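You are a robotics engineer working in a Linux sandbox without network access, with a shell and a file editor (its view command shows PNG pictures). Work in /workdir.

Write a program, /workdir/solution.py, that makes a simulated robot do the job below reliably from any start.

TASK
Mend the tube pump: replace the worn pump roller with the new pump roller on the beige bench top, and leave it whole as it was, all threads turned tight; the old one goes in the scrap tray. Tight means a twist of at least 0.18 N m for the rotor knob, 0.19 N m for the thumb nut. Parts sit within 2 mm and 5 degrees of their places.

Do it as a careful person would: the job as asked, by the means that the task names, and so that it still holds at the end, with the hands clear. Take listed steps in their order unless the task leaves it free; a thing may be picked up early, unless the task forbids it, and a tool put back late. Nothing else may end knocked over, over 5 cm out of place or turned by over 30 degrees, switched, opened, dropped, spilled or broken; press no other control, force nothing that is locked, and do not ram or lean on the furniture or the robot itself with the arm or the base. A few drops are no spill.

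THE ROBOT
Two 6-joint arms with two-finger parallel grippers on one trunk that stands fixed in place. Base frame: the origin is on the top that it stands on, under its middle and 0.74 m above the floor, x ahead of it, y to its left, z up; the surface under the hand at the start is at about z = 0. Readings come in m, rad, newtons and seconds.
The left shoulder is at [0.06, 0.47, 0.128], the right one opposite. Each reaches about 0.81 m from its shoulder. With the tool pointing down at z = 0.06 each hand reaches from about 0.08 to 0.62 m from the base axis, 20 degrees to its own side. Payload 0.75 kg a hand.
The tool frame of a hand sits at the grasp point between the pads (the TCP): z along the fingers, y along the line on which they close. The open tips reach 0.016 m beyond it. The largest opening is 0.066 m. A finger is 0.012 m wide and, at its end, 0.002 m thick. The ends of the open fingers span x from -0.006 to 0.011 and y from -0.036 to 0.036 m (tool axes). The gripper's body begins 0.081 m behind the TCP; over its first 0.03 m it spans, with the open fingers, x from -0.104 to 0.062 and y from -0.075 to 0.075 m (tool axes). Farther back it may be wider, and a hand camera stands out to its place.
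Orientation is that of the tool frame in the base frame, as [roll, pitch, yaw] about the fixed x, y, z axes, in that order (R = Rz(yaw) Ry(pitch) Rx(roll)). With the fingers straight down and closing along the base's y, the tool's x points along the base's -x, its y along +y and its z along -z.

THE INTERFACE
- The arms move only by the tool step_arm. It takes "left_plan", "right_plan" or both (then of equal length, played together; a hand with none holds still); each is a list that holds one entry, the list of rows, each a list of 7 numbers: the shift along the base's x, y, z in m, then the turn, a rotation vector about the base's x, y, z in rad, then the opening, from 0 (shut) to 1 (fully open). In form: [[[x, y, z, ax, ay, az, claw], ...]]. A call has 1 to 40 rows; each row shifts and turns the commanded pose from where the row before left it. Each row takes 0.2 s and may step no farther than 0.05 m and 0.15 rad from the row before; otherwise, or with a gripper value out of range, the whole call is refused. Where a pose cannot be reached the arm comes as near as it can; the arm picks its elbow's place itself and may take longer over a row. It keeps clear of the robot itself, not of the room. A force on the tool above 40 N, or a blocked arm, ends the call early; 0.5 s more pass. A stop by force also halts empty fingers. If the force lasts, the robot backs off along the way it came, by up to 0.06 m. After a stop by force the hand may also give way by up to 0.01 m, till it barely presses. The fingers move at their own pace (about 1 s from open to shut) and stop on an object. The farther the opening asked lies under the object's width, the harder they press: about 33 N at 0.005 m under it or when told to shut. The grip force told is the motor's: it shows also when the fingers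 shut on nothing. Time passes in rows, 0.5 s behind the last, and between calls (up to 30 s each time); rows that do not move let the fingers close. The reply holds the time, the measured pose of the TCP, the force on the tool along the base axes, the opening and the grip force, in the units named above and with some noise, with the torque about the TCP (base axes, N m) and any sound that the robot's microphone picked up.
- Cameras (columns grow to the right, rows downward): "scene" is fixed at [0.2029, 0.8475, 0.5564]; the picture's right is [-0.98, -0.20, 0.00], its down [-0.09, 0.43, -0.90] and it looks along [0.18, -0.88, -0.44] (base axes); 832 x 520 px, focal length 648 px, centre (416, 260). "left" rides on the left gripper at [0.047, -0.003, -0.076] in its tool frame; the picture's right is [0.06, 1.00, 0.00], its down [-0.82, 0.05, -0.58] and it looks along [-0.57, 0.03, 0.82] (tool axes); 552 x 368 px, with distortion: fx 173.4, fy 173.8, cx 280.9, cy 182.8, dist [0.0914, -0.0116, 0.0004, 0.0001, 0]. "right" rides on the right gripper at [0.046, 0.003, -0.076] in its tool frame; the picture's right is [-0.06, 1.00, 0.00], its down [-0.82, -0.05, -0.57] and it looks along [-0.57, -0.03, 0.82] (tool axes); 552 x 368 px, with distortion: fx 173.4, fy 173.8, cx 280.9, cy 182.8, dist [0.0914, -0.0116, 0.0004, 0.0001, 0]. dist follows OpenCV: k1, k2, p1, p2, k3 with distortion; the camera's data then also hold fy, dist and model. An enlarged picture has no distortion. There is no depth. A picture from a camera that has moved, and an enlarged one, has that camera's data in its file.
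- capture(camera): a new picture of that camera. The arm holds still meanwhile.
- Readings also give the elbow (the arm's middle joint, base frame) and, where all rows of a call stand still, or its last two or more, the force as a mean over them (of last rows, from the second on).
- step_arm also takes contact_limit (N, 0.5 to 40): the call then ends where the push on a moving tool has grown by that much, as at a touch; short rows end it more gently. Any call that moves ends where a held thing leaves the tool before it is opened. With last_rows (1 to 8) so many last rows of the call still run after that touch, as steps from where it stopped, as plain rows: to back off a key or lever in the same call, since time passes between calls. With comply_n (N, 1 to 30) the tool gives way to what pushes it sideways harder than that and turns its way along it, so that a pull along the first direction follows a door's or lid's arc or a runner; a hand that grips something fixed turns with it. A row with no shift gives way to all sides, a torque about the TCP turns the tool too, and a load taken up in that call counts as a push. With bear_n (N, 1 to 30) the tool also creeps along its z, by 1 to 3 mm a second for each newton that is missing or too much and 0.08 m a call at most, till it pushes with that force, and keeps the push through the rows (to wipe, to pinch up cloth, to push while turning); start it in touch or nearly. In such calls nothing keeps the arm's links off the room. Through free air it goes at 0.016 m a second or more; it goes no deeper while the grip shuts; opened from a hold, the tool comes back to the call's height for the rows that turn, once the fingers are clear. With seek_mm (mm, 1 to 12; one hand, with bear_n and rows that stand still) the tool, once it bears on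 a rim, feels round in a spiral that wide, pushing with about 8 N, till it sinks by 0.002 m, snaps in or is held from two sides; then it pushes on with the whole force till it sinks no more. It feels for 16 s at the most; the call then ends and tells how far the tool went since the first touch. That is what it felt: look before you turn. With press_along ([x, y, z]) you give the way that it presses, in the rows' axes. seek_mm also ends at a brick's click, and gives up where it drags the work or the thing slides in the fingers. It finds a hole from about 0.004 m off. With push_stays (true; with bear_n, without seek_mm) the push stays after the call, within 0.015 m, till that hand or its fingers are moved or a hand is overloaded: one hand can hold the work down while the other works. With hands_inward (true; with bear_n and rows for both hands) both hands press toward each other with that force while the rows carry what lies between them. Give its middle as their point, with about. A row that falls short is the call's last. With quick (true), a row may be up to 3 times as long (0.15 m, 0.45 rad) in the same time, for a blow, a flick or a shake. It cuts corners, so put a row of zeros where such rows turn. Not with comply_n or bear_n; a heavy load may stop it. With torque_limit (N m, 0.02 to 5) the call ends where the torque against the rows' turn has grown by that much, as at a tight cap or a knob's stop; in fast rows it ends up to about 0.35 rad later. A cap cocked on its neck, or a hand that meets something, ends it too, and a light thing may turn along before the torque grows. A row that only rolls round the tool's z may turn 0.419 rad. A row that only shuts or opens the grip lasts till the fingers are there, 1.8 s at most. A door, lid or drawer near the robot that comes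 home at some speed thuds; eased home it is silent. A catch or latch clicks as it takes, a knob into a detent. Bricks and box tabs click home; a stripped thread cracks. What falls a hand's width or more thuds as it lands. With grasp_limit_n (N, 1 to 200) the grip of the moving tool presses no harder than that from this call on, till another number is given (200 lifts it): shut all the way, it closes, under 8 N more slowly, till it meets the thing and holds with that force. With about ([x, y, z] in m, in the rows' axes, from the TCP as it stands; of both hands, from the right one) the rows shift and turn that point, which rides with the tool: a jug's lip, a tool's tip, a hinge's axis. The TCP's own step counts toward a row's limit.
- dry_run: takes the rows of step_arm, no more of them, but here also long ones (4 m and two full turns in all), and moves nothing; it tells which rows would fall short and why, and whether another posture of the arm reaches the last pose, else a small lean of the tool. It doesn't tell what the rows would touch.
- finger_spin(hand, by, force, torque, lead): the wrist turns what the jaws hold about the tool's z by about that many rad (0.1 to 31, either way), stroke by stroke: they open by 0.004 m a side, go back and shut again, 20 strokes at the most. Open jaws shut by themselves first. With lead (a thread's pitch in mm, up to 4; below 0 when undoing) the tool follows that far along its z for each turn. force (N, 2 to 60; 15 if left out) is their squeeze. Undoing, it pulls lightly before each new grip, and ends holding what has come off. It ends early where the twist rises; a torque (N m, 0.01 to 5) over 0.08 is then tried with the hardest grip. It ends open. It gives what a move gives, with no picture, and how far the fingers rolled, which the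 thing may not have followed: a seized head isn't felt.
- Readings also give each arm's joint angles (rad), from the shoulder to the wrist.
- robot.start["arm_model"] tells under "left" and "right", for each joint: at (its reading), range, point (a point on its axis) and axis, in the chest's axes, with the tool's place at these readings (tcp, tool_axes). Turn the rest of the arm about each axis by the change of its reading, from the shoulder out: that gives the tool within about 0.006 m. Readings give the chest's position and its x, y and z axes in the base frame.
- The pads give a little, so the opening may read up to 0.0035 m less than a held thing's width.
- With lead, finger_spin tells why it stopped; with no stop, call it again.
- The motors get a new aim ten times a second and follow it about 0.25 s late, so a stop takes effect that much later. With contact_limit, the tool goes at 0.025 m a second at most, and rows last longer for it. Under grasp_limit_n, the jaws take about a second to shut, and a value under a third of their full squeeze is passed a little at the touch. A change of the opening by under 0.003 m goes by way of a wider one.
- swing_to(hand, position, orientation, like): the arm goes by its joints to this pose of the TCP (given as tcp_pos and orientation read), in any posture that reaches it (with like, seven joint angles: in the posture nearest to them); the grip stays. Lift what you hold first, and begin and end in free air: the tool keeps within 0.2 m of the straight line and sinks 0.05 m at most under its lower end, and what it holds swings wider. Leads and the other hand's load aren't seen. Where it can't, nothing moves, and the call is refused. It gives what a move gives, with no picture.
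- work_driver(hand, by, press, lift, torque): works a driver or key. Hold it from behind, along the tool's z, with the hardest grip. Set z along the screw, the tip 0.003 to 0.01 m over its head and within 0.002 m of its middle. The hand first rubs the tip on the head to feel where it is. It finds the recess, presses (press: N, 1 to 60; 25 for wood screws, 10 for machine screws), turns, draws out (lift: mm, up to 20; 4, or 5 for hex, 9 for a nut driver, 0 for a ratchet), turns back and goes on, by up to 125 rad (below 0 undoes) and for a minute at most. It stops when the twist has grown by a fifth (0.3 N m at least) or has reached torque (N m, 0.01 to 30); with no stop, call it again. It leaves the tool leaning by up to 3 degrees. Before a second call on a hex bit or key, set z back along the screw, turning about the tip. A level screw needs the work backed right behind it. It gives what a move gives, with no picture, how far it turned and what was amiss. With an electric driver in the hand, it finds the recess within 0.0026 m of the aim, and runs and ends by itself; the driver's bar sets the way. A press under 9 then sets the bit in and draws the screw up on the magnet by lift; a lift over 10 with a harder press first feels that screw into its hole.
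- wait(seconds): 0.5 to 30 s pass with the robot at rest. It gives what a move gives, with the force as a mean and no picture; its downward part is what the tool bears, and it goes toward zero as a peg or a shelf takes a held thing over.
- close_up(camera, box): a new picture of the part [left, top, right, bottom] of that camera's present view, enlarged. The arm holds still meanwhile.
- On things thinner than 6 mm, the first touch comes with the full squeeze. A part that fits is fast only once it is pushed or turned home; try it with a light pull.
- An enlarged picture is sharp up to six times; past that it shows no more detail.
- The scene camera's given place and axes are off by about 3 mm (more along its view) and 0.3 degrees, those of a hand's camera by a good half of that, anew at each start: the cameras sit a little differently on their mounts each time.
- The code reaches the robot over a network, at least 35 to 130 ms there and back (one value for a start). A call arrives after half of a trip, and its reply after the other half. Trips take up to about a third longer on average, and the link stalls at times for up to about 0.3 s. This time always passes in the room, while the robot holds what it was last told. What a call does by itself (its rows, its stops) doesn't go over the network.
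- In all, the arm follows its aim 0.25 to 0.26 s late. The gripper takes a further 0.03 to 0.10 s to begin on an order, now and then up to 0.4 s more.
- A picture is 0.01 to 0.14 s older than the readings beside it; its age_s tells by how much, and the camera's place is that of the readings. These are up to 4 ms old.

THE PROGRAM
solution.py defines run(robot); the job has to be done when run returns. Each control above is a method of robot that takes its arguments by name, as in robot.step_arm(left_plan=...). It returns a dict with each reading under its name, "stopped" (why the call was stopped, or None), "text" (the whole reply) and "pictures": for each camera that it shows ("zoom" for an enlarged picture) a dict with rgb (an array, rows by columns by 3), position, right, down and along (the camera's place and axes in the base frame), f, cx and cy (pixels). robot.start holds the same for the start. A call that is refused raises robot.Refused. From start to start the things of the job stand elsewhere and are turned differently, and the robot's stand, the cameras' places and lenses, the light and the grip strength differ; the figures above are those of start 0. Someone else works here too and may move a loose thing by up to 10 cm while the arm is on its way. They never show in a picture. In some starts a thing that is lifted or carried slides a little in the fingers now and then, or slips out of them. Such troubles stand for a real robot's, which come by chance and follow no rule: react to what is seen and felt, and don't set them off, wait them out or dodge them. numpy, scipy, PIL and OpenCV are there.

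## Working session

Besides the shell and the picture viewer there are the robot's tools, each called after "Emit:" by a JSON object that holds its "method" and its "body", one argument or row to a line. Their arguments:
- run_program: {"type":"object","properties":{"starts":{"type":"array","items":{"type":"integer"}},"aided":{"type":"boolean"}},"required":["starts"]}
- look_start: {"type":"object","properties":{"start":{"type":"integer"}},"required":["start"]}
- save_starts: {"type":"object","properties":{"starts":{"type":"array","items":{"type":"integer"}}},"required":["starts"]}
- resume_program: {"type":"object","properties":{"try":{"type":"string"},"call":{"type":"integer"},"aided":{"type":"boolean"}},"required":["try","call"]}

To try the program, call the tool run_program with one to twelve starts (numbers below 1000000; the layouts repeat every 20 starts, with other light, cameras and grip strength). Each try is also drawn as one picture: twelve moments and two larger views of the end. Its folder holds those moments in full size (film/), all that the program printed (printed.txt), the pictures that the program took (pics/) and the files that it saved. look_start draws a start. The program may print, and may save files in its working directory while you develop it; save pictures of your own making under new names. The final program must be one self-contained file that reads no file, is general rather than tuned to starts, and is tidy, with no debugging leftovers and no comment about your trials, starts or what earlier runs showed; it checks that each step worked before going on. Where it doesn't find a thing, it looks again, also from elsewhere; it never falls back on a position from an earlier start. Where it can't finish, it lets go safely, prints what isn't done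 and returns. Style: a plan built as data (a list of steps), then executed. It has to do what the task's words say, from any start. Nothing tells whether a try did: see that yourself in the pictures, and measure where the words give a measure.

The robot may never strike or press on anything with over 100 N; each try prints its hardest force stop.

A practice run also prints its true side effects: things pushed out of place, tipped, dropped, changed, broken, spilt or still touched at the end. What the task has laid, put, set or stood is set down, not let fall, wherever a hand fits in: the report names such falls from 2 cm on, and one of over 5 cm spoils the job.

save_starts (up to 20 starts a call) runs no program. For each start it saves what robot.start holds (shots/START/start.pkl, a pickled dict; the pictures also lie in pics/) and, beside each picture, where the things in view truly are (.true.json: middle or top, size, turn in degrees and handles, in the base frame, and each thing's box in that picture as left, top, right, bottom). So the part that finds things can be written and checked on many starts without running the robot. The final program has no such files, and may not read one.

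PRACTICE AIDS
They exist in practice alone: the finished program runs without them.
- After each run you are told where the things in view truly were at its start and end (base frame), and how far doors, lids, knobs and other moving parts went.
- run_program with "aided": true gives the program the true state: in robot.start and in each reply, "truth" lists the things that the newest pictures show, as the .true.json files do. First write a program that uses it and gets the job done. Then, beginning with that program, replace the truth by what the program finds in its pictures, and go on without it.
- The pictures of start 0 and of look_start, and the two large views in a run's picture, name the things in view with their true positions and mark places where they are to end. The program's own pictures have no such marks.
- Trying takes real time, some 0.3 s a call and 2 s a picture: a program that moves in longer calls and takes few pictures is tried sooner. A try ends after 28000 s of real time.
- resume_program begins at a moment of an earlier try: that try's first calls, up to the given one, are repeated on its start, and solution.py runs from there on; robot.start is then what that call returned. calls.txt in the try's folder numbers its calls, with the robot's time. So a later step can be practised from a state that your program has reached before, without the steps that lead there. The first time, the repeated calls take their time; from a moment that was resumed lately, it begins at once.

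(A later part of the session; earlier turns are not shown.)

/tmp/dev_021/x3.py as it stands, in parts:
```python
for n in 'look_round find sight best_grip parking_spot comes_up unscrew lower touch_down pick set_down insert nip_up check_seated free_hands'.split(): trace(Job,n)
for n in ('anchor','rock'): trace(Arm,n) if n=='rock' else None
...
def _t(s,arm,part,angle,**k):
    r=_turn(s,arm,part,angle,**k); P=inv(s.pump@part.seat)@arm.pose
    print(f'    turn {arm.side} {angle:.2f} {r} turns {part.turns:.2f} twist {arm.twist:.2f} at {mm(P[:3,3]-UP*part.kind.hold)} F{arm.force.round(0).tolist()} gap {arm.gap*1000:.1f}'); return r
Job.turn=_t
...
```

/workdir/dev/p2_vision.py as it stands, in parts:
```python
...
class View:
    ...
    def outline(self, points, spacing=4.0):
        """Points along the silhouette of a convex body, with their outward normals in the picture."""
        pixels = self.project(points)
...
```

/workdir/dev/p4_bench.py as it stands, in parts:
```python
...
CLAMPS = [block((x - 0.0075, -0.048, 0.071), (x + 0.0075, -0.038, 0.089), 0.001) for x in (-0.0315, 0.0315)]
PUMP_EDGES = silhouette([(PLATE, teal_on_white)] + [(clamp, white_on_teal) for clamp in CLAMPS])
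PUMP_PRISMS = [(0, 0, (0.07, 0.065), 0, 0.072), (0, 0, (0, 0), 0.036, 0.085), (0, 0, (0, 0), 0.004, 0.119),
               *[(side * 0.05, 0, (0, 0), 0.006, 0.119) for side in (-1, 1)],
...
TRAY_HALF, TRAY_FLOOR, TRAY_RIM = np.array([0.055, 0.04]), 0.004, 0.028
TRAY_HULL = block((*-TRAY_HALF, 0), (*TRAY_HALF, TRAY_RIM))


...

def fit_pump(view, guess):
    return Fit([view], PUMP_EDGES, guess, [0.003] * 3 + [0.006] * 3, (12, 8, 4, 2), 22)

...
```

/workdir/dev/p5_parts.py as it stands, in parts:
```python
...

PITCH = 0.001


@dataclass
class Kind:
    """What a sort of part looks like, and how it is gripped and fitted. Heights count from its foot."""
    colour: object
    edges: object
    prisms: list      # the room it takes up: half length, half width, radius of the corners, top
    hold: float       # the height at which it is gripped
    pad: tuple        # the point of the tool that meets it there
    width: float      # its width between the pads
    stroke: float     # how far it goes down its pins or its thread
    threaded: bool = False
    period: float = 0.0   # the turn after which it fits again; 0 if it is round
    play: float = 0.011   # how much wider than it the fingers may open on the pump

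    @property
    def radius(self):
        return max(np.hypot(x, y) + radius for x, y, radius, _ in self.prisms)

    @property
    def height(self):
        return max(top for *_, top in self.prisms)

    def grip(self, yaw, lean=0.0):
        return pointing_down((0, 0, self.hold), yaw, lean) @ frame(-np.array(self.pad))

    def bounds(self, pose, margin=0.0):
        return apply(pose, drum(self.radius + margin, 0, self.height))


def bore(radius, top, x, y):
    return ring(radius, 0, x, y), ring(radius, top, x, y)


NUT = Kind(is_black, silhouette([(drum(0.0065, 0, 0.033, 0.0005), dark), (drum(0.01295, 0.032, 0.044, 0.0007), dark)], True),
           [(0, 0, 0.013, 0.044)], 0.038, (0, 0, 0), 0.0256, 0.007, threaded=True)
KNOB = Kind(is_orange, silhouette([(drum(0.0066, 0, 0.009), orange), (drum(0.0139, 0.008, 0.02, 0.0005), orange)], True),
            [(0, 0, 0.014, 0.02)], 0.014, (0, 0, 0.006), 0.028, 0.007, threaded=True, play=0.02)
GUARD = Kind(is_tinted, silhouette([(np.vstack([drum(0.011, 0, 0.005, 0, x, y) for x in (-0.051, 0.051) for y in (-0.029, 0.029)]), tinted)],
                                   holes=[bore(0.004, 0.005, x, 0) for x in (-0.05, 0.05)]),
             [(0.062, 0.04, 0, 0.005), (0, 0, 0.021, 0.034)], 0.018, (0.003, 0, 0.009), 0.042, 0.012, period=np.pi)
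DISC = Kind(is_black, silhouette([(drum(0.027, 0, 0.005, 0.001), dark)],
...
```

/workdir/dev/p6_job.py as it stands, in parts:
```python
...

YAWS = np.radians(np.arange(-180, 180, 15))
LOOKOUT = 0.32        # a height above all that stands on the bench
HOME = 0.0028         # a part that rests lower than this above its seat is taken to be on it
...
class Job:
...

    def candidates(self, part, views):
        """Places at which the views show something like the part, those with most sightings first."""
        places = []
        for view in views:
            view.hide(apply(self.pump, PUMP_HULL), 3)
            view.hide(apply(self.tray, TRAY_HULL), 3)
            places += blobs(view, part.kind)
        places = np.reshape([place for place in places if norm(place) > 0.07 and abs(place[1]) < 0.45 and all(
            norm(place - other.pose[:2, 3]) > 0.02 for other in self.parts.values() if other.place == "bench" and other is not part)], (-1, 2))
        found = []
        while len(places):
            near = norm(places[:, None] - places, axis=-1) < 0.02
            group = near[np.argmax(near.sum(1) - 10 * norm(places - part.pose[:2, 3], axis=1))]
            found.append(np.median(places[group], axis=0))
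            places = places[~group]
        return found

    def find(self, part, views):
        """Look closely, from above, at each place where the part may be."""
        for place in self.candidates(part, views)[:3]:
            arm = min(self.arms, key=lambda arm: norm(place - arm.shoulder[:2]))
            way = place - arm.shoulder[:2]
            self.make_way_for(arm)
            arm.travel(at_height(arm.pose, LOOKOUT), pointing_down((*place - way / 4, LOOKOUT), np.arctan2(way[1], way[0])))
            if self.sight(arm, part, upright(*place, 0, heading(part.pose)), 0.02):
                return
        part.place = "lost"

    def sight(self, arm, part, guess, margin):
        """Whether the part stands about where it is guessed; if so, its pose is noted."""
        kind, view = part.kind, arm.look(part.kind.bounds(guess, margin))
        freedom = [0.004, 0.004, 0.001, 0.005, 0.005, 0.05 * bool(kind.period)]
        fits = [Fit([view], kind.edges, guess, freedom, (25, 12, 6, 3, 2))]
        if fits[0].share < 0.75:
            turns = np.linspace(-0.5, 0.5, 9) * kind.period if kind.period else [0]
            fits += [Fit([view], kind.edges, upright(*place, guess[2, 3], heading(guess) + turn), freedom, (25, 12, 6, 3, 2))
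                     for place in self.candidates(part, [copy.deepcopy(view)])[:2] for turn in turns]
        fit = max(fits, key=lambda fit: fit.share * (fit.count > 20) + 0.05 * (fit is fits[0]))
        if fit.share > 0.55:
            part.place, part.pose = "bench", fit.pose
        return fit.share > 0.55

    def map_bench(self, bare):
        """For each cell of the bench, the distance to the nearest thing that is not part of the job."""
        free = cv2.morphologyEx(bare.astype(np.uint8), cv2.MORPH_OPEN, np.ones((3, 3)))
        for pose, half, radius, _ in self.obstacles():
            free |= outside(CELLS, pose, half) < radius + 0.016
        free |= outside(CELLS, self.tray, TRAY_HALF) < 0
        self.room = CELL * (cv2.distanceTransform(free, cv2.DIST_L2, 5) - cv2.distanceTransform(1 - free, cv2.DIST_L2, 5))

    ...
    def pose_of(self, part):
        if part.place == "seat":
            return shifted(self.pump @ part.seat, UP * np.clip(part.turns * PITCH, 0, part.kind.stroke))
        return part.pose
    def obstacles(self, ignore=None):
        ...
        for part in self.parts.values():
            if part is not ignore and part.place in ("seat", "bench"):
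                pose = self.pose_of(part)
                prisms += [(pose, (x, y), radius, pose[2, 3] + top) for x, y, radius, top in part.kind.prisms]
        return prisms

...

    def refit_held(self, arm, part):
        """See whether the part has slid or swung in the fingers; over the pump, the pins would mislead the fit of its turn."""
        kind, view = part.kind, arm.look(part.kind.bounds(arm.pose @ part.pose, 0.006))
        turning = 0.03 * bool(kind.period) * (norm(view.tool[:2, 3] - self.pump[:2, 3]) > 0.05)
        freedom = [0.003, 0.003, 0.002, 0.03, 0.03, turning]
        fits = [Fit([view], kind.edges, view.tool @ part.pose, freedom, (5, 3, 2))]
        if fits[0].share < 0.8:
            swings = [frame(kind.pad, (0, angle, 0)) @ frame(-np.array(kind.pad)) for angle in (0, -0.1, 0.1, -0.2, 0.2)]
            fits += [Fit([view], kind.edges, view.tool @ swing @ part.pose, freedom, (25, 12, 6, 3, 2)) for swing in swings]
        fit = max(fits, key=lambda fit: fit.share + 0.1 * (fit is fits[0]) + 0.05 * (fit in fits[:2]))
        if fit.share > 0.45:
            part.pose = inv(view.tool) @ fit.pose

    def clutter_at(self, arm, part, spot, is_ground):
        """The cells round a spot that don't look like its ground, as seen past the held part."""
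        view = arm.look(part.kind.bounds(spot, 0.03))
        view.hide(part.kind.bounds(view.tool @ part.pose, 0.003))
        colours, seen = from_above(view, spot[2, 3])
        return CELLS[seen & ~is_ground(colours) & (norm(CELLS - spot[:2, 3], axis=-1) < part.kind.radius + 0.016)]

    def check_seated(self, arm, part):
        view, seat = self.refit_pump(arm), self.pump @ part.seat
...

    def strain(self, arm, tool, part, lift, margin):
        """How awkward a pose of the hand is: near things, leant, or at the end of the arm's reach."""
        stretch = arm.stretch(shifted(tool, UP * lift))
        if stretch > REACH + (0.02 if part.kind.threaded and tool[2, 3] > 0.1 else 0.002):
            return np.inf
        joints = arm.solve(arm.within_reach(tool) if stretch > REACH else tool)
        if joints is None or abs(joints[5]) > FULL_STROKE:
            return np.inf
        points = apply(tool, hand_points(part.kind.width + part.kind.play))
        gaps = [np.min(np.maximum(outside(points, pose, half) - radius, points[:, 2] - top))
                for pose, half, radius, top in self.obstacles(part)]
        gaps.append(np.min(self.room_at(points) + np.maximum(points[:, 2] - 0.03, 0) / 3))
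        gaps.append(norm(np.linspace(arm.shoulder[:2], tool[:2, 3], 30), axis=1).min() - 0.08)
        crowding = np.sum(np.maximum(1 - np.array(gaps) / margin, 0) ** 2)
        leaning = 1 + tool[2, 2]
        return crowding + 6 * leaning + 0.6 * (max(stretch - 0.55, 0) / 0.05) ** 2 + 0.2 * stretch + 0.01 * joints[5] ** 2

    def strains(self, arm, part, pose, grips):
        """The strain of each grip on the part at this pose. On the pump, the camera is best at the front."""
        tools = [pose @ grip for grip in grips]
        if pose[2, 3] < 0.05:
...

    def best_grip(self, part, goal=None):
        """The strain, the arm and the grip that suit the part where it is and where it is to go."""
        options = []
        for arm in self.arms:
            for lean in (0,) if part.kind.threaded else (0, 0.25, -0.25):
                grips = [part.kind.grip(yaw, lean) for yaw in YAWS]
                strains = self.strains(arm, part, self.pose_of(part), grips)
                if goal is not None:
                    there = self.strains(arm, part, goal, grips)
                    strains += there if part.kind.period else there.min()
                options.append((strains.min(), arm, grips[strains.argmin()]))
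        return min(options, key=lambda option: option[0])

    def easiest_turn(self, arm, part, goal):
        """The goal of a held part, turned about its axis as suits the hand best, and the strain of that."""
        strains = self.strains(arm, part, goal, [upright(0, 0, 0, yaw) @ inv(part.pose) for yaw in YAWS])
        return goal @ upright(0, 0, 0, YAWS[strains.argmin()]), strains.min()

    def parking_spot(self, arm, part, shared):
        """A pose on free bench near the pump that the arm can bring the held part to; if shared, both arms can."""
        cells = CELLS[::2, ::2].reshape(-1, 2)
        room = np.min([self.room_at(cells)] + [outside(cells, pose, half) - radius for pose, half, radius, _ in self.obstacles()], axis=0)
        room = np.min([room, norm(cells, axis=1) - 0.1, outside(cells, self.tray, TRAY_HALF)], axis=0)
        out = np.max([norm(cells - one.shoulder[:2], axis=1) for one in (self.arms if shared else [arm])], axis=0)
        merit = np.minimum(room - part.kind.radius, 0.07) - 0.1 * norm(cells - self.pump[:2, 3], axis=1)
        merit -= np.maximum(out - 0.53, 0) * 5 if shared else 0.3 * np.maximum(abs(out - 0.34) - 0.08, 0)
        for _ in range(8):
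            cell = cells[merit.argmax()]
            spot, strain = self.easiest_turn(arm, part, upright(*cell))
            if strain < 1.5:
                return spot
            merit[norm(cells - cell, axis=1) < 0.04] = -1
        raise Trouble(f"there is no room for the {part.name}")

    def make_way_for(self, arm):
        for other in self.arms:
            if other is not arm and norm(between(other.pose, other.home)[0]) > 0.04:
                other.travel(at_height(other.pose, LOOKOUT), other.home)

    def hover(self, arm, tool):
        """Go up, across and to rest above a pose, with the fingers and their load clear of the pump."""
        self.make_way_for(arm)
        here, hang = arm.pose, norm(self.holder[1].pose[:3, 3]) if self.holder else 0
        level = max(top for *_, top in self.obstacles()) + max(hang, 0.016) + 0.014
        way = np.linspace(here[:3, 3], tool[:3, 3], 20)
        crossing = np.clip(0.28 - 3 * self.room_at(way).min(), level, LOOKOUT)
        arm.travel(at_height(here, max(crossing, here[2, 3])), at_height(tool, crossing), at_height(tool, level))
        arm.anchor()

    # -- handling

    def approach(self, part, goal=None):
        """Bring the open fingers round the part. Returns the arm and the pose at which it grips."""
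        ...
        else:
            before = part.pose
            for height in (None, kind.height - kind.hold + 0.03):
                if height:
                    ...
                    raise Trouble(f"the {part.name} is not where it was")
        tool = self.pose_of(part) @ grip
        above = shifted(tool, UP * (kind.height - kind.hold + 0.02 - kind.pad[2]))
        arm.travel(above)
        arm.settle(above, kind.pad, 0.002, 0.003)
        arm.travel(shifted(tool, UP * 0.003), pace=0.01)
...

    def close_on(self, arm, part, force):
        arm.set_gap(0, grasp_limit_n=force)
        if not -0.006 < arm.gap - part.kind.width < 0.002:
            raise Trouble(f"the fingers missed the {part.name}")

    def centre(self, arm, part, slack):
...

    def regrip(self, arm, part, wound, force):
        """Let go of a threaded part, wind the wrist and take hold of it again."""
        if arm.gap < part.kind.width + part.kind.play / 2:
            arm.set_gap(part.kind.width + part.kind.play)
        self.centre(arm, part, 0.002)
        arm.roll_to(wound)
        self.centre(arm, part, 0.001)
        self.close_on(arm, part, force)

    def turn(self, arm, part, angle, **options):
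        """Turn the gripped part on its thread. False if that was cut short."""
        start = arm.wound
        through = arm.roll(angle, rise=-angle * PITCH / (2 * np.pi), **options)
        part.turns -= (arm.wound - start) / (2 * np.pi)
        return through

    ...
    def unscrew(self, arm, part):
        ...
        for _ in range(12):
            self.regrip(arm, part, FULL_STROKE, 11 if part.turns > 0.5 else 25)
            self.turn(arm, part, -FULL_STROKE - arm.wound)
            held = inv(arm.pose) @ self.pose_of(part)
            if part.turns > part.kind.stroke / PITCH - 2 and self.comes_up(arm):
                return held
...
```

```bash
cd /workdir; cat > tmp/e23.py <<'E'
exec(open('/workdir/tmp/ed.py').read())
s=open(P).read()
head=s[:s.index('@dataclass\nclass Kind')]
new='''@dataclass
class Kind:
    """What a sort of part looks like, and how it is gripped and fitted. Heights count from its foot."""
    colour: object
    edges: object
    prisms: list          # the room it takes up: half length, half width, radius of the corners, top
    hold: float           # the height at which it is gripped
    pad: tuple            # the point of the tool that meets it there
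    width: float          # its width between the pads
    stroke: float         # how far it goes down its pins or its thread
    threaded: bool = False
    two_ended: bool = False
    period: float = 0.0   # the turn after which it fits again; 0 if it is round
    play: float = 0.011   # how much wider than it the fingers may open on the pump
    holes: tuple = ()     # holes that tell how it is turned
    falls: tuple = ()     # how it may lie when it has fallen over: its tilt and the height of its foot

    @property
    def radius(self):
        return max(np.hypot(x, y) + radius for x, y, radius, _ in self.prisms)

    @property
    def height(self):
        return max(top for *_, top in self.prisms)

    def middle(self, pose):
        return apply(pose, UP * self.height / 2)

    def bounds(self, pose, margin=0.0):
        return apply(pose, drum(self.radius + margin, 0, self.height))

    def grip(self, yaw, lean=0.0):
        """The tool's pose in the part's frame; with a steep lean, the part is taken by the fingertips."""
        return pointing_down(UP * self.hold, yaw, lean) @ frame(-np.array(self.pad if abs(lean) < FALLEN else FINGERTIPS))

    def guesses(self, view, place, ground, yaw):
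        """The poses in which it may stand or lie where the view shows a blob of it."""
        poses = [upright(*place[:2], ground, yaw + turn) for turn in np.unique(np.arange(-4, 5) / 9 * self.period)]
        for angle, lift in self.falls:
            lying = frame(UP * lift, (0, angle, 0))
            lying[0, 3] = -self.middle(lying)[0]
            x, y, _ = view.on_level(view.project(place), self.middle(lying)[2])
            poses += [upright(x, y, ground, turn) @ lying for turn in YAWS[::2]]
        return poses

    def fit_resting(self, view, guess):
        """A fit of it as it rests on the bench, free to slide and to turn about the vertical."""
        base = upright(*self.middle(guess)[:2])
        lie, turning = inv(base) @ guess, 0.1 if tilt(guess) > FALLEN else 0.05 * bool(self.period)
        fit = Fit([view], lambda _, pose: self.edges(view, pose @ lie), base,
                  [0.004, 0.004, 0.001, 0.005, 0.005, turning], (25, 12, 6, 3, 2))
        fit.pose = self.turned_to_holes(view, fit.pose @ lie)
        if fit.count < 20 or view.shows(view.project(self.bounds(fit.pose))).mean() < 0.45:
            fit.share = 0.0
        return fit

    def turned_to_holes(self, view, pose):
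        """The pose, turned about its axis to where the rims of the holes stand out most."""
        def contrast(turned):
            inner, outer = (view.project(apply(turned, np.vstack([ring(radius + side, top, x, y, 24) for radius, top, x, y in self.holes])))
                            for side in (-0.0007, 0.0007))
            seen = view.shows(inner) & view.shows(outer)
            return np.sum(np.minimum(norm(sample(view.rgb, inner) - sample(view.rgb, outer), axis=1), 25) * seen) / (seen.sum() + 8)

        if not self.holes:
            return pose
        return max((pose @ upright(0, 0, 0, turn) for turn in np.linspace(-0.5, 0.5, 121) * self.period), key=contrast)


GUARD_PLATE = np.vstack([drum(0.011, 0, 0.005, 0, x, y) for x in (-0.051, 0.051) for y in (-0.029, 0.029)])
GUARD_HOLES = [(0.004, 0.005, x, 0) for x in (-0.05, 0.05)]
DISC_HOLES = [(0.0035, 0.005, x, y) for x, y in ((0, -0.0185), (-0.016, 0.00925), (0.016, 0.00925))]
ROLLER_BODY = drum(0.009, 0, 0.022, 0.0005)

NUT = Kind(is_black, silhouette(dark, drum(0.0065, 0, 0.033, 0.0005), drum(0.01295, 0.032, 0.044, 0.0007)),
           prisms=[(0, 0, 0.013, 0.044)], hold=0.038, pad=(0, 0, 0.002), width=0.0256, stroke=0.007,
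           threaded=True, falls=[(1.375, 0.0064)])
KNOB = Kind(is_orange, silhouette(orange, drum(0.0066, 0, 0.009), drum(0.0139, 0.008, 0.02, 0.0005)),
            prisms=[(0, 0, 0.014, 0.02)], hold=0.014, pad=(0, 0, 0.008), width=0.028, stroke=0.007,
            threaded=True, play=0.02, falls=[(0.83, 0.0049), (np.pi / 2, 0.014)])
GUARD = Kind(is_tinted, silhouette(tinted, GUARD_PLATE, holes=GUARD_HOLES),
             prisms=[(0.062, 0.04, 0, 0.005), (0, 0, 0.021, 0.034)], hold=0.018, pad=(0.003, 0, 0.009), width=0.042,
             stroke=0.012, period=np.pi)
DISC = Kind(is_black, silhouette(dark, drum(0.027, 0, 0.005, 0.001), holes=DISC_HOLES),
            prisms=[(0, 0, 0.027, 0.005), (0, 0, 0.011, 0.013)], hold=0.0075, pad=(0.003, 0, 0.0135), width=0.022,
            stroke=0.02, period=2 * np.pi / 3, holes=DISC_HOLES)
ROLLER = Kind(is_white, silhouette(white, ROLLER_BODY),
              prisms=[(0, 0, 0.009, 0.022)], hold=0.015, pad=FINGERTIPS, width=0.018, stroke=0.027,
              two_ended=True, falls=[(np.pi / 2, 0.009)])
WORN_ROLLER = replace(ROLLER, colour=is_brown, edges=silhouette(dark, ROLLER_BODY))


@dataclass(eq=False)
class Part:
    name: str
    kind: Kind
    seat: np.ndarray          # its pose on the pump
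    place: str = "seat"       # seat, bench, hand or lost
    pose: np.ndarray = None   # its pose off the pump; in the hand, in the tool's frame
    proud: float = 0.0        # how far it stands above its seat

    @property
    def fallen(self):
        return self.place == "bench" and tilt(self.pose) > FALLEN


def hand_points(gap):
    """Points on the underside of a hand (fingers, rail, camera, rear housing and wrist), in the tool's frame."""
    points = []
    for z, low, high, thick in ((0.016, -0.002, 0.008, 0.002), (0.007, -0.005, 0.009, 0.007), (-0.002, -0.008, 0.011, 0.012),
                                (-0.02, -0.015, 0.016, 0.022), (-0.04, -0.025, 0.025, 0.028), (-0.06, -0.025, 0.025, 0.03)):
        points += [(x, side * (gap / 2 + y), z) for x in (low, high) for y in np.linspace(0, thick, 4) for side in (-1, 1)]
    for low, high, half, z in ((-0.03, 0.03, 0.075, -0.077), (0.03, 0.068, 0.022, -0.07), (-0.115, -0.03, 0.026, -0.098)):
        points += [(x, y, z) for x in np.arange(low, high + 0.003, 0.0095) for y in np.linspace(-half, half, int(half / 0.005))]
    return np.vstack([points] + [ring(0.05, z, count=12) for z in (-0.13, -0.17, -0.21, -0.25)])


def blobs(view, kind):
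    """Points above the bench at which the view shows a patch of a kind's colour and size."""
    colours = cv2.GaussianBlur(view.rgb, (0, 0), view.focal / 400)
    mask = cv2.morphologyEx((kind.colour(colours) & (view.hidden == 0)).astype(np.uint8), cv2.MORPH_OPEN, np.ones((3, 3)))
    count, labels, stats, middles = cv2.connectedComponentsWithStats(mask)
    places = []
    for label in range(1, count):
        place = view.on_level(middles[label], 0.9 * kind.prisms[0][-1])
        if norm(place - view.camera[:3, 3]) < 0.6:
            size = stats[label, cv2.CC_STAT_AREA] / max(view.cover(kind.bounds(upright(*place[:2]))).sum(), 1)
            if 0.15 < size < 1.5:
                inner, outer = (cv2.dilate((labels == label).astype(np.uint8), np.ones((k, k))) for k in (7, 15))
                around = colours[(outer > inner) & (view.hidden == 0)]
                if np.sum((off_beige(around) < 0.022) | is_red(around)) > 0.45 * len(around):
                    places.append(place)
    return places
'''
head=head.replace("PITCH = 0.001\n","PITCH = 0.001\nFALLEN = 0.4          # the tilt from which a part counts as fallen over\nFINGERTIPS = (0.003, 0, 0.012)\nYAWS = np.radians(np.arange(-180, 180, 15))\n")
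open(P,'w').write(head+new)
put(V,'silhouette','''
def silhouette(rule, *bodies, holes=()):
    """Edge source for a thing made of convex bodies.

    An upright hole (radius, top, x, y) shows only clear of the bench, where the one rim is seen through the other.
    """
    def source(view, pose):
        placed = [apply(pose, points) for points in bodies]
        for points in placed:
            rim, normals = view.outline(points)
            pixels = view.project(rim)
            keep = view.shows(pixels)
            for other in placed:
                if other is not points:
                    keep &= sample(view.cover(other, 2), pixels) == 0
            yield rim[keep], normals[keep], rule
        for radius, top, x, y in holes if pose[2, 3] > 0.01 else ():
            rims = [apply(pose, ring(radius, z, x, y)) for z in (0, top)]
            for near, far in (rims, rims[::-1]):
                rim, normals = view.outline(near, 3)
                pixels = view.project(rim)
                keep = view.shows(pixels) & (sample(view.cover(far), pixels) > 0)
                yield rim[keep], -normals[keep], rule
    return source
''')
sub(B,"PUMP_EDGES = silhouette([(PLATE, teal_on_white)] + [(clamp, white_on_teal) for clamp in CLAMPS])\n","")
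sub(B,"def fit_pump(view, guess):\n    return Fit([view], PUMP_EDGES,",'''def pump_edges(view, pose):
    """Edge source for the pump's teal plate and its two white clamps."""
    yield from silhouette(teal_on_white, PLATE)(view, pose)
    for clamp in CLAMPS:
        yield from silhouette(white_on_teal, clamp)(view, pose)


def fit_pump(view, guess):
    return Fit([view], pump_edges,''')
sub(B,"PUMP_EDGES","pump_edges")
sub(B,"TRAY_HULL = block((*-TRAY_HALF, 0), (*TRAY_HALF, TRAY_RIM))\n","")

# ---- job
sub(J,"YAWS = np.radians(np.arange(-180, 180, 15))\n","")
put(J,'candidates','''
    def candidates(self, part, views):
        """Points at which the views show something like the part, those with most sightings first."""
        places = []
        for view in views:
            view.hide(apply(self.pump, PUMP_HULL), 3)
            places += blobs(view, part.kind)
        taken = [(np.zeros(3), 0.07)] + [(arm.shoulder, 0.12) for arm in self.arms]
        taken += [(other.kind.middle(other.pose), 0.02) for other in self.parts.values() if other.place == "bench" and other is not part]
        places = np.reshape([place for place in places if abs(place[1]) < 0.56
                             and all(norm((place - middle)[:2]) > radius for middle, radius in taken)], (-1, 3))
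        found = []
        while len(places):
            near = norm(places[:, None] - places, axis=-1) < 0.025
            group = near[np.argmax(near.sum(1) - 10 * norm(places[:, :2] - part.pose[:2, 3], axis=1))]
            found.append(np.median(places[group], axis=0))
            places = places[~group]
        return found
''')
put(J,'find','''
    def find(self, part, views):
        """Look closely, from above, at each place where the part may be; last of all, at its seat."""
        last = part.pose
        for place in self.candidates(part, views)[:3] + [last[:3, 3]] * (norm(last[:2, 3]) > 0.07):
            arm = min(self.arms, key=lambda arm: norm((place - arm.shoulder)[:2]))
            way = (place - arm.shoulder)[:2]
            self.make_way_for(arm)
            arm.travel(at_height(arm.pose, LOOKOUT), pointing_down((*place[:2] - way / 4, LOOKOUT), np.arctan2(way[1], way[0])))
            if self.sight(arm, part, upright(*place[:2], self.ground(place), heading(last)), 0.03):
                return
        part.place = "lost"
        if norm(between(last, self.pump @ part.seat)[0][:2]) < 0.06:
            part.place, part.proud = "seat", part.kind.stroke * part.kind.threaded
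            _, arm, grip = self.best_grip(part)
            self.hover(arm, self.pose_of(part) @ grip)
            self.is_home(arm, part)
''')
put(J,'sight','''
    def sight(self, arm, part, guess, margin):
        """Whether the part stands or lies about where it is guessed; if so, its pose is noted."""
        kind, view = part.kind, arm.look(part.kind.bounds(guess, margin))
        fits = [kind.fit_resting(view, guess)]
        if fits[0].share < 0.85:
            fits += [kind.fit_resting(view, pose) for place in self.candidates(part, [copy.deepcopy(view)])[:2]
                     for pose in kind.guesses(view, place, self.ground(place), heading(guess))]
        fit = max(fits, key=lambda fit: fit.share + 0.05 * (fit is fits[0]) + 0.05 * (tilt(fit.pose) < FALLEN))
        if fit.share > 0.55:
            part.place, part.pose = "bench", fit.pose
        return fit.share > 0.55

    def in_tray(self, point):
        return outside(point, self.tray, TRAY_HALF) < 0

    def ground(self, point):
        return TRAY_FLOOR * self.in_tray(point)
''')
sub(J,"        free |= outside(CELLS, self.tray, TRAY_HALF) < 0\n","        free |= self.in_tray(CELLS)\n")
sub(J,"np.clip(part.turns * PITCH, 0, part.kind.stroke)","np.clip(part.proud, 0, part.kind.stroke)")
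sub(J,'''            if part is not ignore and part.place in ("seat", "bench"):
                pose = self.pose_of(part)
                prisms += [(pose, (x, y), radius, pose[2, 3] + top) for x, y, radius, top in part.kind.prisms]
''','''            if part is not ignore and part.fallen:
                prisms.append((frame(part.kind.middle(part.pose)), (0, 0), part.kind.height / 2, 2 * part.kind.radius))
            elif part is not ignore and part.place in ("seat", "bench"):
                pose = self.pose_of(part)
                prisms += [(pose, (x, y), radius, pose[2, 3] + top) for x, y, radius, top in part.kind.prisms]
''')
put(J,'refit_held','''
    def refit_held(self, arm, part):
        """See whether the part has slid or swung in the fingers; over the pump, the pins would mislead the fit of its turn."""
        self.check_grip(arm, part)
        kind, view = part.kind, arm.look(part.kind.bounds(arm.pose @ part.pose, 0.006))
        turning = bool(kind.period) and norm(view.tool[:2, 3] - self.pump[:2, 3]) > 0.05
        freedom = [0.003, 0.003, 0.002, 0.03, 0.03, 0.03 * turning]
        fits = [Fit([view], kind.edges, view.tool @ part.pose, freedom, (5, 3, 2))]
        if fits[0].share < 0.8:
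            swings = [frame(kind.pad, (0, angle, 0)) @ frame(-np.array(kind.pad)) for angle in (0, -0.1, 0.1, -0.2, 0.2)]
            fits += [Fit([view], kind.edges, view.tool @ swing @ part.pose, freedom, (25, 12, 6, 3, 2)) for swing in swings]
        fit = max(fits, key=lambda fit: fit.share + 0.1 * (fit is fits[0]) + 0.05 * (fit in fits[:2]))
        if turning and kind.holes:
            fit = Fit([view], kind.edges, kind.turned_to_holes(view, fit.pose), freedom, (5, 3, 2))
        if fit.share > 0.45:
            part.pose = inv(view.tool) @ fit.pose

    def check_grip(self, arm, part):
        if not -0.006 < arm.gap - part.kind.width < 0.002:
            raise Trouble(f"the {part.name} is not between the fingers")
''')
put(J,'check_seated','''
    def is_home(self, arm, part):
        """Whether the part is seen where it is thought to be on the pump; if it is not seen at all, it counts as lost."""
        view, kind = self.refit_pump(arm), part.kind
        fit = Fit([view], kind.edges, self.pose_of(part), [0.002, 0.002, 0.004, 0.01, 0.01, 0], (8, 5, 3, 2))
        shift = between(self.pose_of(part), fit.pose)[0]
        if fit.share < 0.25:
            part.place, part.pose = "lost", self.pump @ part.seat
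        elif norm(shift) > 0.004:
            part.proud += shift[2]
        return fit.share >= 0.25 and norm(shift) <= 0.004
''')
put(J,'strain','''
    def strain(self, arm, tool, part, lift, margin):
        """How awkward a pose of the hand is: near things, leant, or at the end of the arm's reach."""
        stretch = arm.stretch(shifted(tool, UP * lift))
        if stretch > REACH + (0.02 if part.kind.threaded and tool[2, 3] > 0.1 else 0.002) or tool[2, 2] > -0.35:
            return np.inf
        joints = arm.solve(arm.within_reach(tool) if stretch > REACH else tool)
        if joints is None or abs(joints[5]) > FULL_STROKE:
            return np.inf
        hand = hand_points(part.kind.width + part.kind.play)
        points = apply(tool, hand)
        gaps = [np.min(np.maximum(outside(points, pose, half) - radius, points[:, 2] - top))
                for pose, half, radius, top in self.obstacles(part)]
        gaps.append(np.min(self.room_at(points) + np.maximum(points[:, 2] - 0.03, 0) / 3))
        gaps.append(np.min(np.where(hand[:, 2] > -0.03, 0.01 + 5 * points[:, 2], 2 * points[:, 2] - 0.015)))
        gaps.append(norm(np.linspace(arm.shoulder[:2], tool[:2, 3], 30), axis=1).min() - 0.08)
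        crowding = np.sum(np.maximum(1 - np.array(gaps) / margin, 0) ** 2)
        leaning = 1 + tool[2, 2]
        return crowding + 6 * leaning + 0.6 * (max(stretch - 0.55, 0) / 0.05) ** 2 + 0.2 * stretch + 0.01 * joints[5] ** 2
''')
put(J,'best_grip','''
    def best_grip(self, part, goal=None):
        """The strain, the arm and the grip that suit the part where it is and where it is to go."""
        leans = (0,) if part.kind.threaded else (0, 0.25, -0.25)
        if part.fallen:
            leans, goal = tilt(part.pose) - np.array([0.3, 0.45, 0.6, 0.75]), upright(*part.pose[:2, 3])
        options = []
        for arm in self.arms:
            for lean in leans:
                grips = [part.kind.grip(yaw, lean) for yaw in YAWS]
                strains = self.strains(arm, part, self.pose_of(part), grips)
                if goal is not None:
                    there = self.strains(arm, part, goal, grips)
                    strains += there if part.kind.period else there.min()
                options.append((strains.min(), arm, grips[strains.argmin()]))
        return min(options, key=lambda option: option[0])
''')
put(J,'parking_spot','''
    def parking_spot(self, arm, part, shared):
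        """A pose on free bench near the pump that the arm can bring the held part to; if shared, both arms can."""
        cells = CELLS[::2, ::2].reshape(-1, 2)
        room = np.min([self.room_at(cells)] + [outside(cells, pose, half) - radius for pose, half, radius, _ in self.obstacles()], axis=0)
        room = np.min([room, norm(cells, axis=1) - 0.1, outside(cells, self.tray, TRAY_HALF), 0.48 - abs(cells[:, 1])], axis=0)
        out = np.max([norm(cells - one.shoulder[:2], axis=1) for one in (self.arms if shared else [arm])], axis=0)
        merit = np.minimum(room - part.kind.radius, 0.06) - 0.15 * norm(cells - self.pump[:2, 3], axis=1)
        merit -= np.maximum(out - 0.53, 0) * 5 if shared else 0.3 * np.maximum(abs(out - 0.34) - 0.08, 0)
        options = []
        while len(options) < 8 and all(strain > 1.5 for _, strain in options):
            cell = cells[merit.argmax()]
            options.append(self.easiest_turn(arm, part, upright(*cell)))
            merit[norm(cells - cell, axis=1) < 0.04] = -1
        spot, strain = min(options, key=lambda option: option[1])
        if strain > 8:
            raise Trouble(f"there is no room for the {part.name}")
        return spot
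''')
put(J,'hover','''
    def hover(self, arm, tool):
        """Go up, across and to rest above a pose, with the fingers and their load clear of the pump."""
        self.make_way_for(arm)
        here, hang = arm.pose, norm(self.holder[1].pose[:3, 3]) if self.holder else 0
        level = max(top for *_, top in self.obstacles()) + max(hang, 0.016) + 0.02
        room = self.room_at(np.linspace(here[:3, 3], tool[:3, 3], 20)).min() - 0.12 * (max(here[2, 2], tool[2, 2]) > -0.9)
        crossing = np.clip(0.28 - 3 * room, level, LOOKOUT)
        arm.travel(at_height(here, max(crossing, here[2, 3])), at_height(tool, crossing), at_height(tool, level))
        arm.anchor()
''')
sub(J,"arm.settle(above, kind.pad, 0.002, 0.003)","arm.settle(above, kind.pad, 0.002, 0.005)")
put(J,'close_on','''
    def close_on(self, arm, part, force):
        arm.set_gap(0, grasp_limit_n=force)
        self.check_grip(arm, part)
''')
put(J,'centre','''
    def centre(self, arm, part, slack, slack_z):
        """Bring the open fingers back to the middle of a threaded part."""
        pose = self.pose_of(part)
        tool = pose @ part.kind.grip(facing(inv(pose) @ arm.pose))
        if norm(between(arm.pose, tool)[0][:2]) > 0.012 or not arm.settle(tool, part.kind.pad, slack, slack_z, tries=9):
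            raise Trouble(f"the hand has strayed from the {part.name}")
''')
put(J,'regrip','''
    def regrip(self, arm, part, wound, force):
        """Let go of a threaded part, see whether the pump has moved, wind the wrist and take hold again."""
        if arm.gap < part.kind.width + part.kind.play / 2:
            arm.set_gap(part.kind.width + part.kind.play)
            self.refit_pump(arm)
        self.centre(arm, part, 0.002, 0.006)
        arm.roll_to(wound)
        self.centre(arm, part, 0.0009, 0.004)
        self.close_on(arm, part, force)
''')
sub(J,"        part.turns -= (arm.wound - start) / (2 * np.pi)\n","        part.proud -= (arm.wound - start) * PITCH / (2 * np.pi)\n")
sub(J,"11 if part.turns > 0.5 else 25","11 if part.proud > PITCH / 2 else 25")
sub(J,"part.turns > part.kind.stroke / PITCH - 2 and","part.proud > part.kind.stroke - 2 * PITCH and")
sub(J,"arm.settle(tool, part.kind.pad, slack_z=0.001, slack_yaw=0.02)","arm.settle(tool, part.kind.pad, slack_z=0.0022, slack_yaw=0.02)")
put(J,'fetch','''
    def stand_up(self, part):
        """Take a part that has fallen over with a leaning hand, and set it on its foot."""
        if part.kind.two_ended:
            lying, strain = part.pose, self.best_grip(part)[0]
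            part.pose = lying @ frame(UP * part.kind.height, (np.pi, 0, 0))
            if self.best_grip(part)[0] > strain:
                part.pose = lying
        self.park(self.pick(part), part)

    def fetch(self, part, goal):
        """Pick the part for a goal; where one arm can't do both, by way of a spot that both arms reach."""
        if part.fallen:
            self.stand_up(part)
        if part.fallen:
            raise Trouble(f"the {part.name} has fallen over")
        if part.place != "lost" and self.best_grip(part, goal)[0] > 12:
            self.park(self.pick(part), part, shared=True)
        return self.pick(part, goal)
''')
sub(J,"        for _ in range(40):\n            now = arm.pose @ part.pose\n","        for _ in range(40):\n            self.check_grip(arm, part)\n            now = arm.pose @ part.pose\n")
sub(J,"        part.place, part.pose = place, arm.pose @ part.pose\n","        part.place, part.pose = place, arm.pose @ part.pose\n        part.proud *= part.kind.threaded\n")
put(J,'insert','''
    def insert(self, arm, part):
        """Put the held part on its pins, or turn it on to its thread; after a miss, aim a little aside."""
        kind = part.kind
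        seat = part.seat if kind.period else inv(self.pump) @ self.easiest_turn(arm, part, self.pump @ part.seat)[0]
        self.hover(arm, self.pump @ seat @ inv(part.pose))
        for aim in AIMS:
            if kind.threaded:
                arm.roll_to(-FULL_STROKE)
                seat = part.seat @ upright(0, 0, 0, heading(inv(self.pump) @ arm.pose @ part.pose))
            self.refit_pump(arm)
            self.refit_held(arm, part)
            arm.settle(shifted(self.pump @ seat, UP * (kind.stroke + 0.012)) @ inv(part.pose), part.pose[:3, 3], 0.002, 0.005)
            self.refit_pump(arm)
            self.refit_held(arm, part)
            if kind.threaded and np.pi - tilt(part.pose) > 0.12:
                raise Trouble(f"the {part.name} sits askew in the fingers")
            height = self.touch_down(arm, part, self.pump @ upright(*aim) @ seat)
            if kind.threaded:
                part.proud = kind.stroke
                self.close_on(arm, part, 11)
                self.turn(arm, part, FULL_STROKE - arm.wound)
            if not self.comes_up(arm) if kind.threaded else height < HOME:
                return
            arm.rise(kind.stroke + 0.018 - height)
        raise Trouble(f"the {part.name} does not go on")
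''')
put(J,'scrap','''
    def scrap(self, name):
        part, floor = self.parts[name], shifted(self.tray, UP * TRAY_FLOOR)
        if part.place != "bench" or not self.in_tray(part.pose[:2, 3]):
            arm = self.fetch(part, floor)
            spot = self.easiest_turn(arm, part, floor)[0]
            self.hover(arm, spot @ inv(part.pose))
            if len(self.clutter_at(arm, part, spot, is_red)) > 12:
                raise Trouble("the scrap tray is not where it was")
            self.set_down(arm, part, spot)
''')
sub(J,'''        self.let_go(arm, part, "seat")
        self.check_seated(arm, part)
''','''        self.let_go(arm, part, "seat")
        if not self.is_home(arm, part):
            raise Trouble(f"the {part.name} is not in its place")
''')
put(J,'tighten','''
    def tighten(self, name):
        part = self.parts[name]
        if part.place != "seat":
            self.put_on(name)
        arm, _ = self.approach(part)
        for _ in range(12):
            self.regrip(arm, part, -FULL_STROKE, 11)
            pace = 0.41 if part.proud > 2.2 * PITCH else 0.2
            if not self.turn(arm, part, FULL_STROKE - arm.wound, pace=pace, torque_limit=0.09) and self.nip_up(arm, part):
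                arm.set_gap(part.kind.width + part.kind.play)
                self.withdraw(arm, part)
                part.proud = 0.0
                if self.is_home(arm, part):
                    return
                break
        raise Trouble(f"the {part.name} does not get tight on its seat")
''')
sub('/workdir/dev/x3.py','check_seated','is_home stand_up')
sub('/workdir/dev/x3.py','turns {part.turns:.2f}','turns {part.proud*1000:.2f}')
E
python3 tmp/e23.py && sed -i "s/p.place='bench' if 'worn' not in n else 'tray'/p.place='bench'/; s/o.append(f'{a.side\[0\]}{st:.1f}')\$/o.append(f'{a.side[0]}{st:.1f}'+(f'({p.pose[0,3]*100:.0f},{p.pose[1,3]*100:.0f})' if p.place=='bench' else ''))/" tmp/c7.py && sh dev/build.sh && (python3 tmp/c7.py > tmp/c7.out 2>&1 &) ; cat > tmp/d8.py <<'E'
exec(open('/workdir/tmp/cases.py').read())
for nm,kind in KINDS.items():
    S=[]; bad=[]
    for name,v,p0,t in cases(kind,'sight',('021',)):
        if t['tilt']>5 or norm(np.array(t['centre'][:2])-p0[:2,3])>.012: continue
        f=kind.fit_resting(v,upright(*p0[:3,3],np.radians(t['yaw']) if kind is GUARD else heading(p0))); S.append(f.share)
        if f.share<.85: bad.append(f'{name[4:]}:{f.share:.2f}/{f.count}/{v.shows(v.project(kind.bounds(f.pose))).mean():.2f}')
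    print(nm,len(S),np.percentile(S,[0,5,25,50]).round(2),*bad[:10])
E
python3 tmp/d8.py
```

```text
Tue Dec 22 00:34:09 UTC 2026
thumb nut 130 [0.8  0.85 0.9  1.  ] start0 v19:0.81/91/1.00 start12 v19:0.84/94/1.00 start13 v19:0.84/94/1.00 start13 v24:0.85/96/1.00 start2 v19:0.85/93/1.00 start2 v80:0.80/84/1.00 start4 v19:0.82/91/1.00 start7 v19:0.84/93/1.00 start9 v41:0.85/95/1.00
pump guard 57 [0.71 0.87 0.94 0.99] start0 v45:0.72/100/1.00 start0 v103:0.71/97/1.00 start0 v115:0.72/113/1.00
rotor knob 49 [0.69 0.74 0.79 0.84] start0 v51:0.73/87/1.00 start0 v85:0.78/92/1.00 start0 v106:0.80/95/1.00 start10 v91:0.69/83/1.00 start10 v142:0.78/90/1.00 start12 v34:0.78/93/1.00 start12 v84:0.81/95/1.00 start13 v34:0.78/94/1.00 start13 v62:0.79/92/1.00 start14 v34:0.79/93/1.00
rotor disc 61 [0.81 0.9  1.   1.  ] start9 v56:0.82/126/0.97 start9 v70:0.84/114/1.00 start9 v71:0.81/126/1.00
worn pump roller 12 [0.63 0.63 0.7  0.94] start0 v61:0.64/66/1.00 start10 v101:0.71/70/1.00 start13 v44:0.63/65/1.00 start4 v80:0.63/61/1.00 start8 v44:0.81/80/1.00
pump roller 49 [0.82 0.85 0.9  1.  ] start0 v46:0.82/31/1.00 start7 v14:0.82/31/1.00 start7 v66:0.85/33/1.00
```

```bash
cd /workdir; cat > tmp/d9.py <<'E'
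exec(open('/workdir/tmp/cases.py').read())
import types
def job_of(run):
    st=pickle.load(open('shots/%s/start.pkl'%(int(run.split('start')[1])%20),'rb'))
    job=restore(run+'/state_look_round_.pkl',types.SimpleNamespace(start=st,n=0,truth=None))
    for p in job.parts.values(): p.place='seat'
    return job
JOBS={}
for nm,kind in KINDS.items():
    n=0; bad=[]; T=[]; margin=[]
    for name,v,p0,t in cases(kind,'sight',('021',)):
        run='runs/'+name.split()[0]
        if run not in JOBS: JOBS[run]=job_of(run)
        job=JOBS[run]; part=Part('x',kind,np.eye(4),'lost',p0); t0=time.time()
        ok=job.sight(types.SimpleNamespace(look=lambda *a:v),part,p0,0); T.append(time.time()-t0); n+=1
        e=norm(part.pose[:2,3]-t['centre'][:2])
        if not ok or e>.009 or tilt(part.pose)>.1: bad.append(f'{name[4:]}:{ok},{e*1000:.0f},{tilt(part.pose):.1f}')
    print(nm,n,'max time %.1f'%max(T),*bad[:10])
E
python3 tmp/d9.py; cat tmp/c7.out
```

```text
thumb nut 131 max time 0.7 start4 v45:True,10,0.0 start4 v70:True,9,0.0 start4 v124:True,10,0.0 start4 v142:True,10,0.0 start4 v161:True,10,0.0 start4 v180:True,13,0.0 start4 v198:True,9,0.0
pump guard 60 max time 0.5
rotor knob 49 max time 1.0
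rotor disc 63 max time 1.5
worn pump roller 12 max time 0.6
pump roller 50 max time 0.4 start0 v14:True,9,0.0 start0 v46:True,10,0.0 start4 v14:True,9,0.0 start4 v48:True,9,0.0
```

```bash
cd /workdir; cat > tmp/e24.py <<'E'
exec(open('/workdir/tmp/ed.py').read())
s=open(J).read()
a=s.index("            before = part.pose\n            for height in (None"); b=s.index("        tool = self.pose_of(part) @ grip\n        above")
s=s[:a]+"            self.home_in(arm, part, grip)\n"+s[b:]
s=s.replace('''    def approach(self, part, goal=None):''','''    def home_in(self, arm, part, grip):
        """Sight a loose part, then again from just above it, until it is seen to stay where it is."""
        for attempt in range(4):
            before = part.pose
            seen = self.sight(arm, part, before, 0.012)
            shift, turn = between(before, part.pose)
            if not seen or norm(shift) > 0.02 or norm(turn) > FALLEN:
                break
            if attempt and norm(shift) < 0.003:
                return
            arm.travel(shifted(part.pose @ grip, UP * (part.kind.height - part.kind.hold + 0.03)))
        raise Trouble(f"the {part.name} is not where it was")

    def approach(self, part, goal=None):''')
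open(J,'w').write(s)
E
python3 tmp/e24.py; sleep 200; cat tmp/c7.out
```

```text
0 [320.0, 50.0] -90.0 True l0.1(18,7) r0.5(16,-6) l0.1(31,26) l0.1(19,16) l0.2(9,17) r1.5(28,-14) r1.8 l0.3 l0.2 l0.2 l0.2 r0.6
1 [370.0, 0.0] -90.0 True l0.3(32,14) r0.3(23,-9) l0.4(18,18) l0.8(38,21) l0.5(30,27) r1.0(31,-20) l1.0 l0.7 l0.9 l0.6 l0.3 r0.4
2 [270.0, 0.0] -90.0 True l0.1(27,14) r0.1(25,-14) r0.2(11,-21) r0.1(14,-10) r0.2(26,-25) r0.8(38,-19) l0.5 r0.3 r0.2 r0.2 l0.2 r0.2
3 [320.0, 50.0] -90.0 True l0.1(18,8) r0.5(25,-10) l0.1(31,26) l0.1(19,17) l0.2(9,17) r1.7(47,-16) l0.6 l0.3 l0.2 l0.2 l0.2 r0.6
4 [320.0, 0.0] -90.0 True l0.1(32,14) r0.1(18,-7) r0.3(6,-22) r0.3(35,-14) r0.4(36,-30) r0.6(24,-19) l0.7 r0.5 r0.4 r0.4 l0.2 r0.2
5 [191.0, 92.0] -135.0 True l0.1(10,19) l0.1(25,24) l0.1(-5,23) l0.1(16,26) l0.2(-12,14) r1.8(3,-13) l3.9 l0.3 l0.1 l0.2 l0.2 l0.2
6 [370.0, 0.0] -90.0 True l0.3(23,9) r0.3(23,-9) r0.4(14,-21) r0.8(16,-6) r0.5(42,-32) r1.0(33,-19) l1.0 r0.8 r0.9 r0.6 l0.4 r0.3
7 [320.0, 50.0] -90.0 True l0.1(18,7) r0.5(24,-10) l0.1(31,26) l0.1(19,16) l0.2(9,17) r1.5(36,-20) r1.5 l0.3 l0.2 l0.2 l0.2 r0.5
8 [270.0, 0.0] -90.0 True l0.1(27,14) r0.1(26,-14) r0.2(12,-20) r0.1(14,-10) r0.2(-3,-18) r0.7(36,-25) l0.6 r0.3 r0.2 r0.2 l0.2 r0.2
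9 [320.0, 50.0] -90.0 True l0.1(18,7) r0.5(25,-10) l0.1(33,27) l0.1(14,15) l0.2(5,18) r1.7(46,-15) l0.5 l0.3 l0.2 l0.2 l0.2 r0.6
10 [370.0, 0.0] -90.0 True l0.3(32,14) r0.3(23,-9) l0.4(38,27) l0.8(23,9) l0.5(14,14) r1.0(34,-17) l1.0 l0.7 l0.9 l0.6 l0.4 r0.4
11 [270.0, 50.0] -90.0 True l0.1(13,12) r0.2(18,-9) l0.1(17,26) l0.1(32,26) l0.2(4,18) r1.0(25,-21) l0.6 l0.3 l0.2 l0.2 l0.2 r0.3
12 [270.0, 50.0] -90.0 True l0.1(27,19) r0.2(30,-10) l0.1(3,23) l0.1(19,24) l0.2(30,29) r1.0(19,-14) l0.5 l0.3 l0.2 l0.2 l0.2 r0.3
13 [320.0, 50.0] -90.0 True l0.1(18,7) r0.5(17,-4) l0.1(14,22) l0.1(37,20) l0.2(34,30) r1.5(25,-16) l0.5 l0.3 l0.2 l0.2 l0.2 r0.6
14 [320.0, 50.0] -90.0 True l0.1(18,7) r0.5(25,-10) l0.1(19,24) l0.1(38,22) l0.2(33,31) r1.5(33,-22) l1.2 l0.3 l0.2 l0.2 l0.2 r0.6
15 [320.0, 50.0] -90.0 True l0.1(18,7) r0.5(23,-17) l0.1(31,26) l0.1(19,16) l0.2(9,17) r1.5(35,-19) l0.9 l0.3 l0.2 l0.2 l0.2 r0.5
16 [370.0, 0.0] -90.0 True l0.3(32,14) r0.3(23,-9) l0.4(18,18) l0.8(38,21) l0.5(22,2) r1.0(38,-16) l1.1 l0.8 l0.9 l0.6 l0.3 r0.4
17 [320.0, 50.0] -90.0 True l0.1(18,7) r0.5(25,-10) l0.1(17,22) l0.1(38,26) l0.2(29,31) r1.5(36,-22) l0.6 l0.3 l0.2 l0.2 l0.2 r0.6
18 [370.0, 50.0] -90.0 True l0.1(23,9) r1.0(28,-11) l0.2(37,27) l0.2(18,16) l0.3(22,26) r1.8(40,-16) l0.6 l0.3 l0.3 l0.3 l0.2 r1.1
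19 [270.0, 0.0] -90.0 True l0.1(30,14) r0.1(11,-14) r0.2(-3,-23) r0.1(34,-15) r0.2(30,-31) r0.6(23,-18) l0.6 r0.3 r0.4 r0.2 l0.2 r0.2
```

```bash
cd /workdir; cat > dev/x5.py <<'E'

def drop(robot,job,name):
    part=job.parts[name]; arm=job.pick(part)
    goal=job.parking_spot(arm,part,True); job.holder=(arm,part)
    job.hover(arm,shifted(goal@inv(part.pose),(0,arm.sign*-.06,0)) if name!='new roller' else shifted(goal@inv(part.pose),(0,arm.sign*.06,0)))
    rows=[list(r) for r in arm.rows((0,arm.sign*(.12 if name!='new roller' else -.12),0),pace=.03)]
    for r in rows[2:]: r[6]=.9
    with contextlib.suppress(Trouble): arm.play(rows)
    arm.set_gap(0)
    job.free_hands(); job.look_round()
    tr=[(t['name'],t['centre'],t['tilt']) for t in robot.truth if t['name']==TRUE[name]]
    print('DROPPED',name,part.place,show(part.pose),dg(tilt(part.pose))); builtins.print(name,part.place,dg(tilt(part.pose)),end='; ')
    state('dropped_'+name.replace(' ','_'),job,robot)
def body(robot):
    job=Job(robot); job.look_round()
    for name in('new roller','left nut'):
        drop(robot,job,name); part=job.parts[name]
        if part.fallen:
            ok=succeeds(robot,(job.stand_up,part)); builtins.print('stood',ok,part.place,dg(tilt(part.pose)),end='; ')
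            if not ok: job.free_hands(); job.look_round()
    job.stand_clear()
E
cat dev/p[0-9]_*.py dev/hook.py dev/x3.py dev/x5.py > solution.py; python3 -c "import ast;ast.parse(open('/workdir/solution.py').read())"
```

```text
(no output)
```

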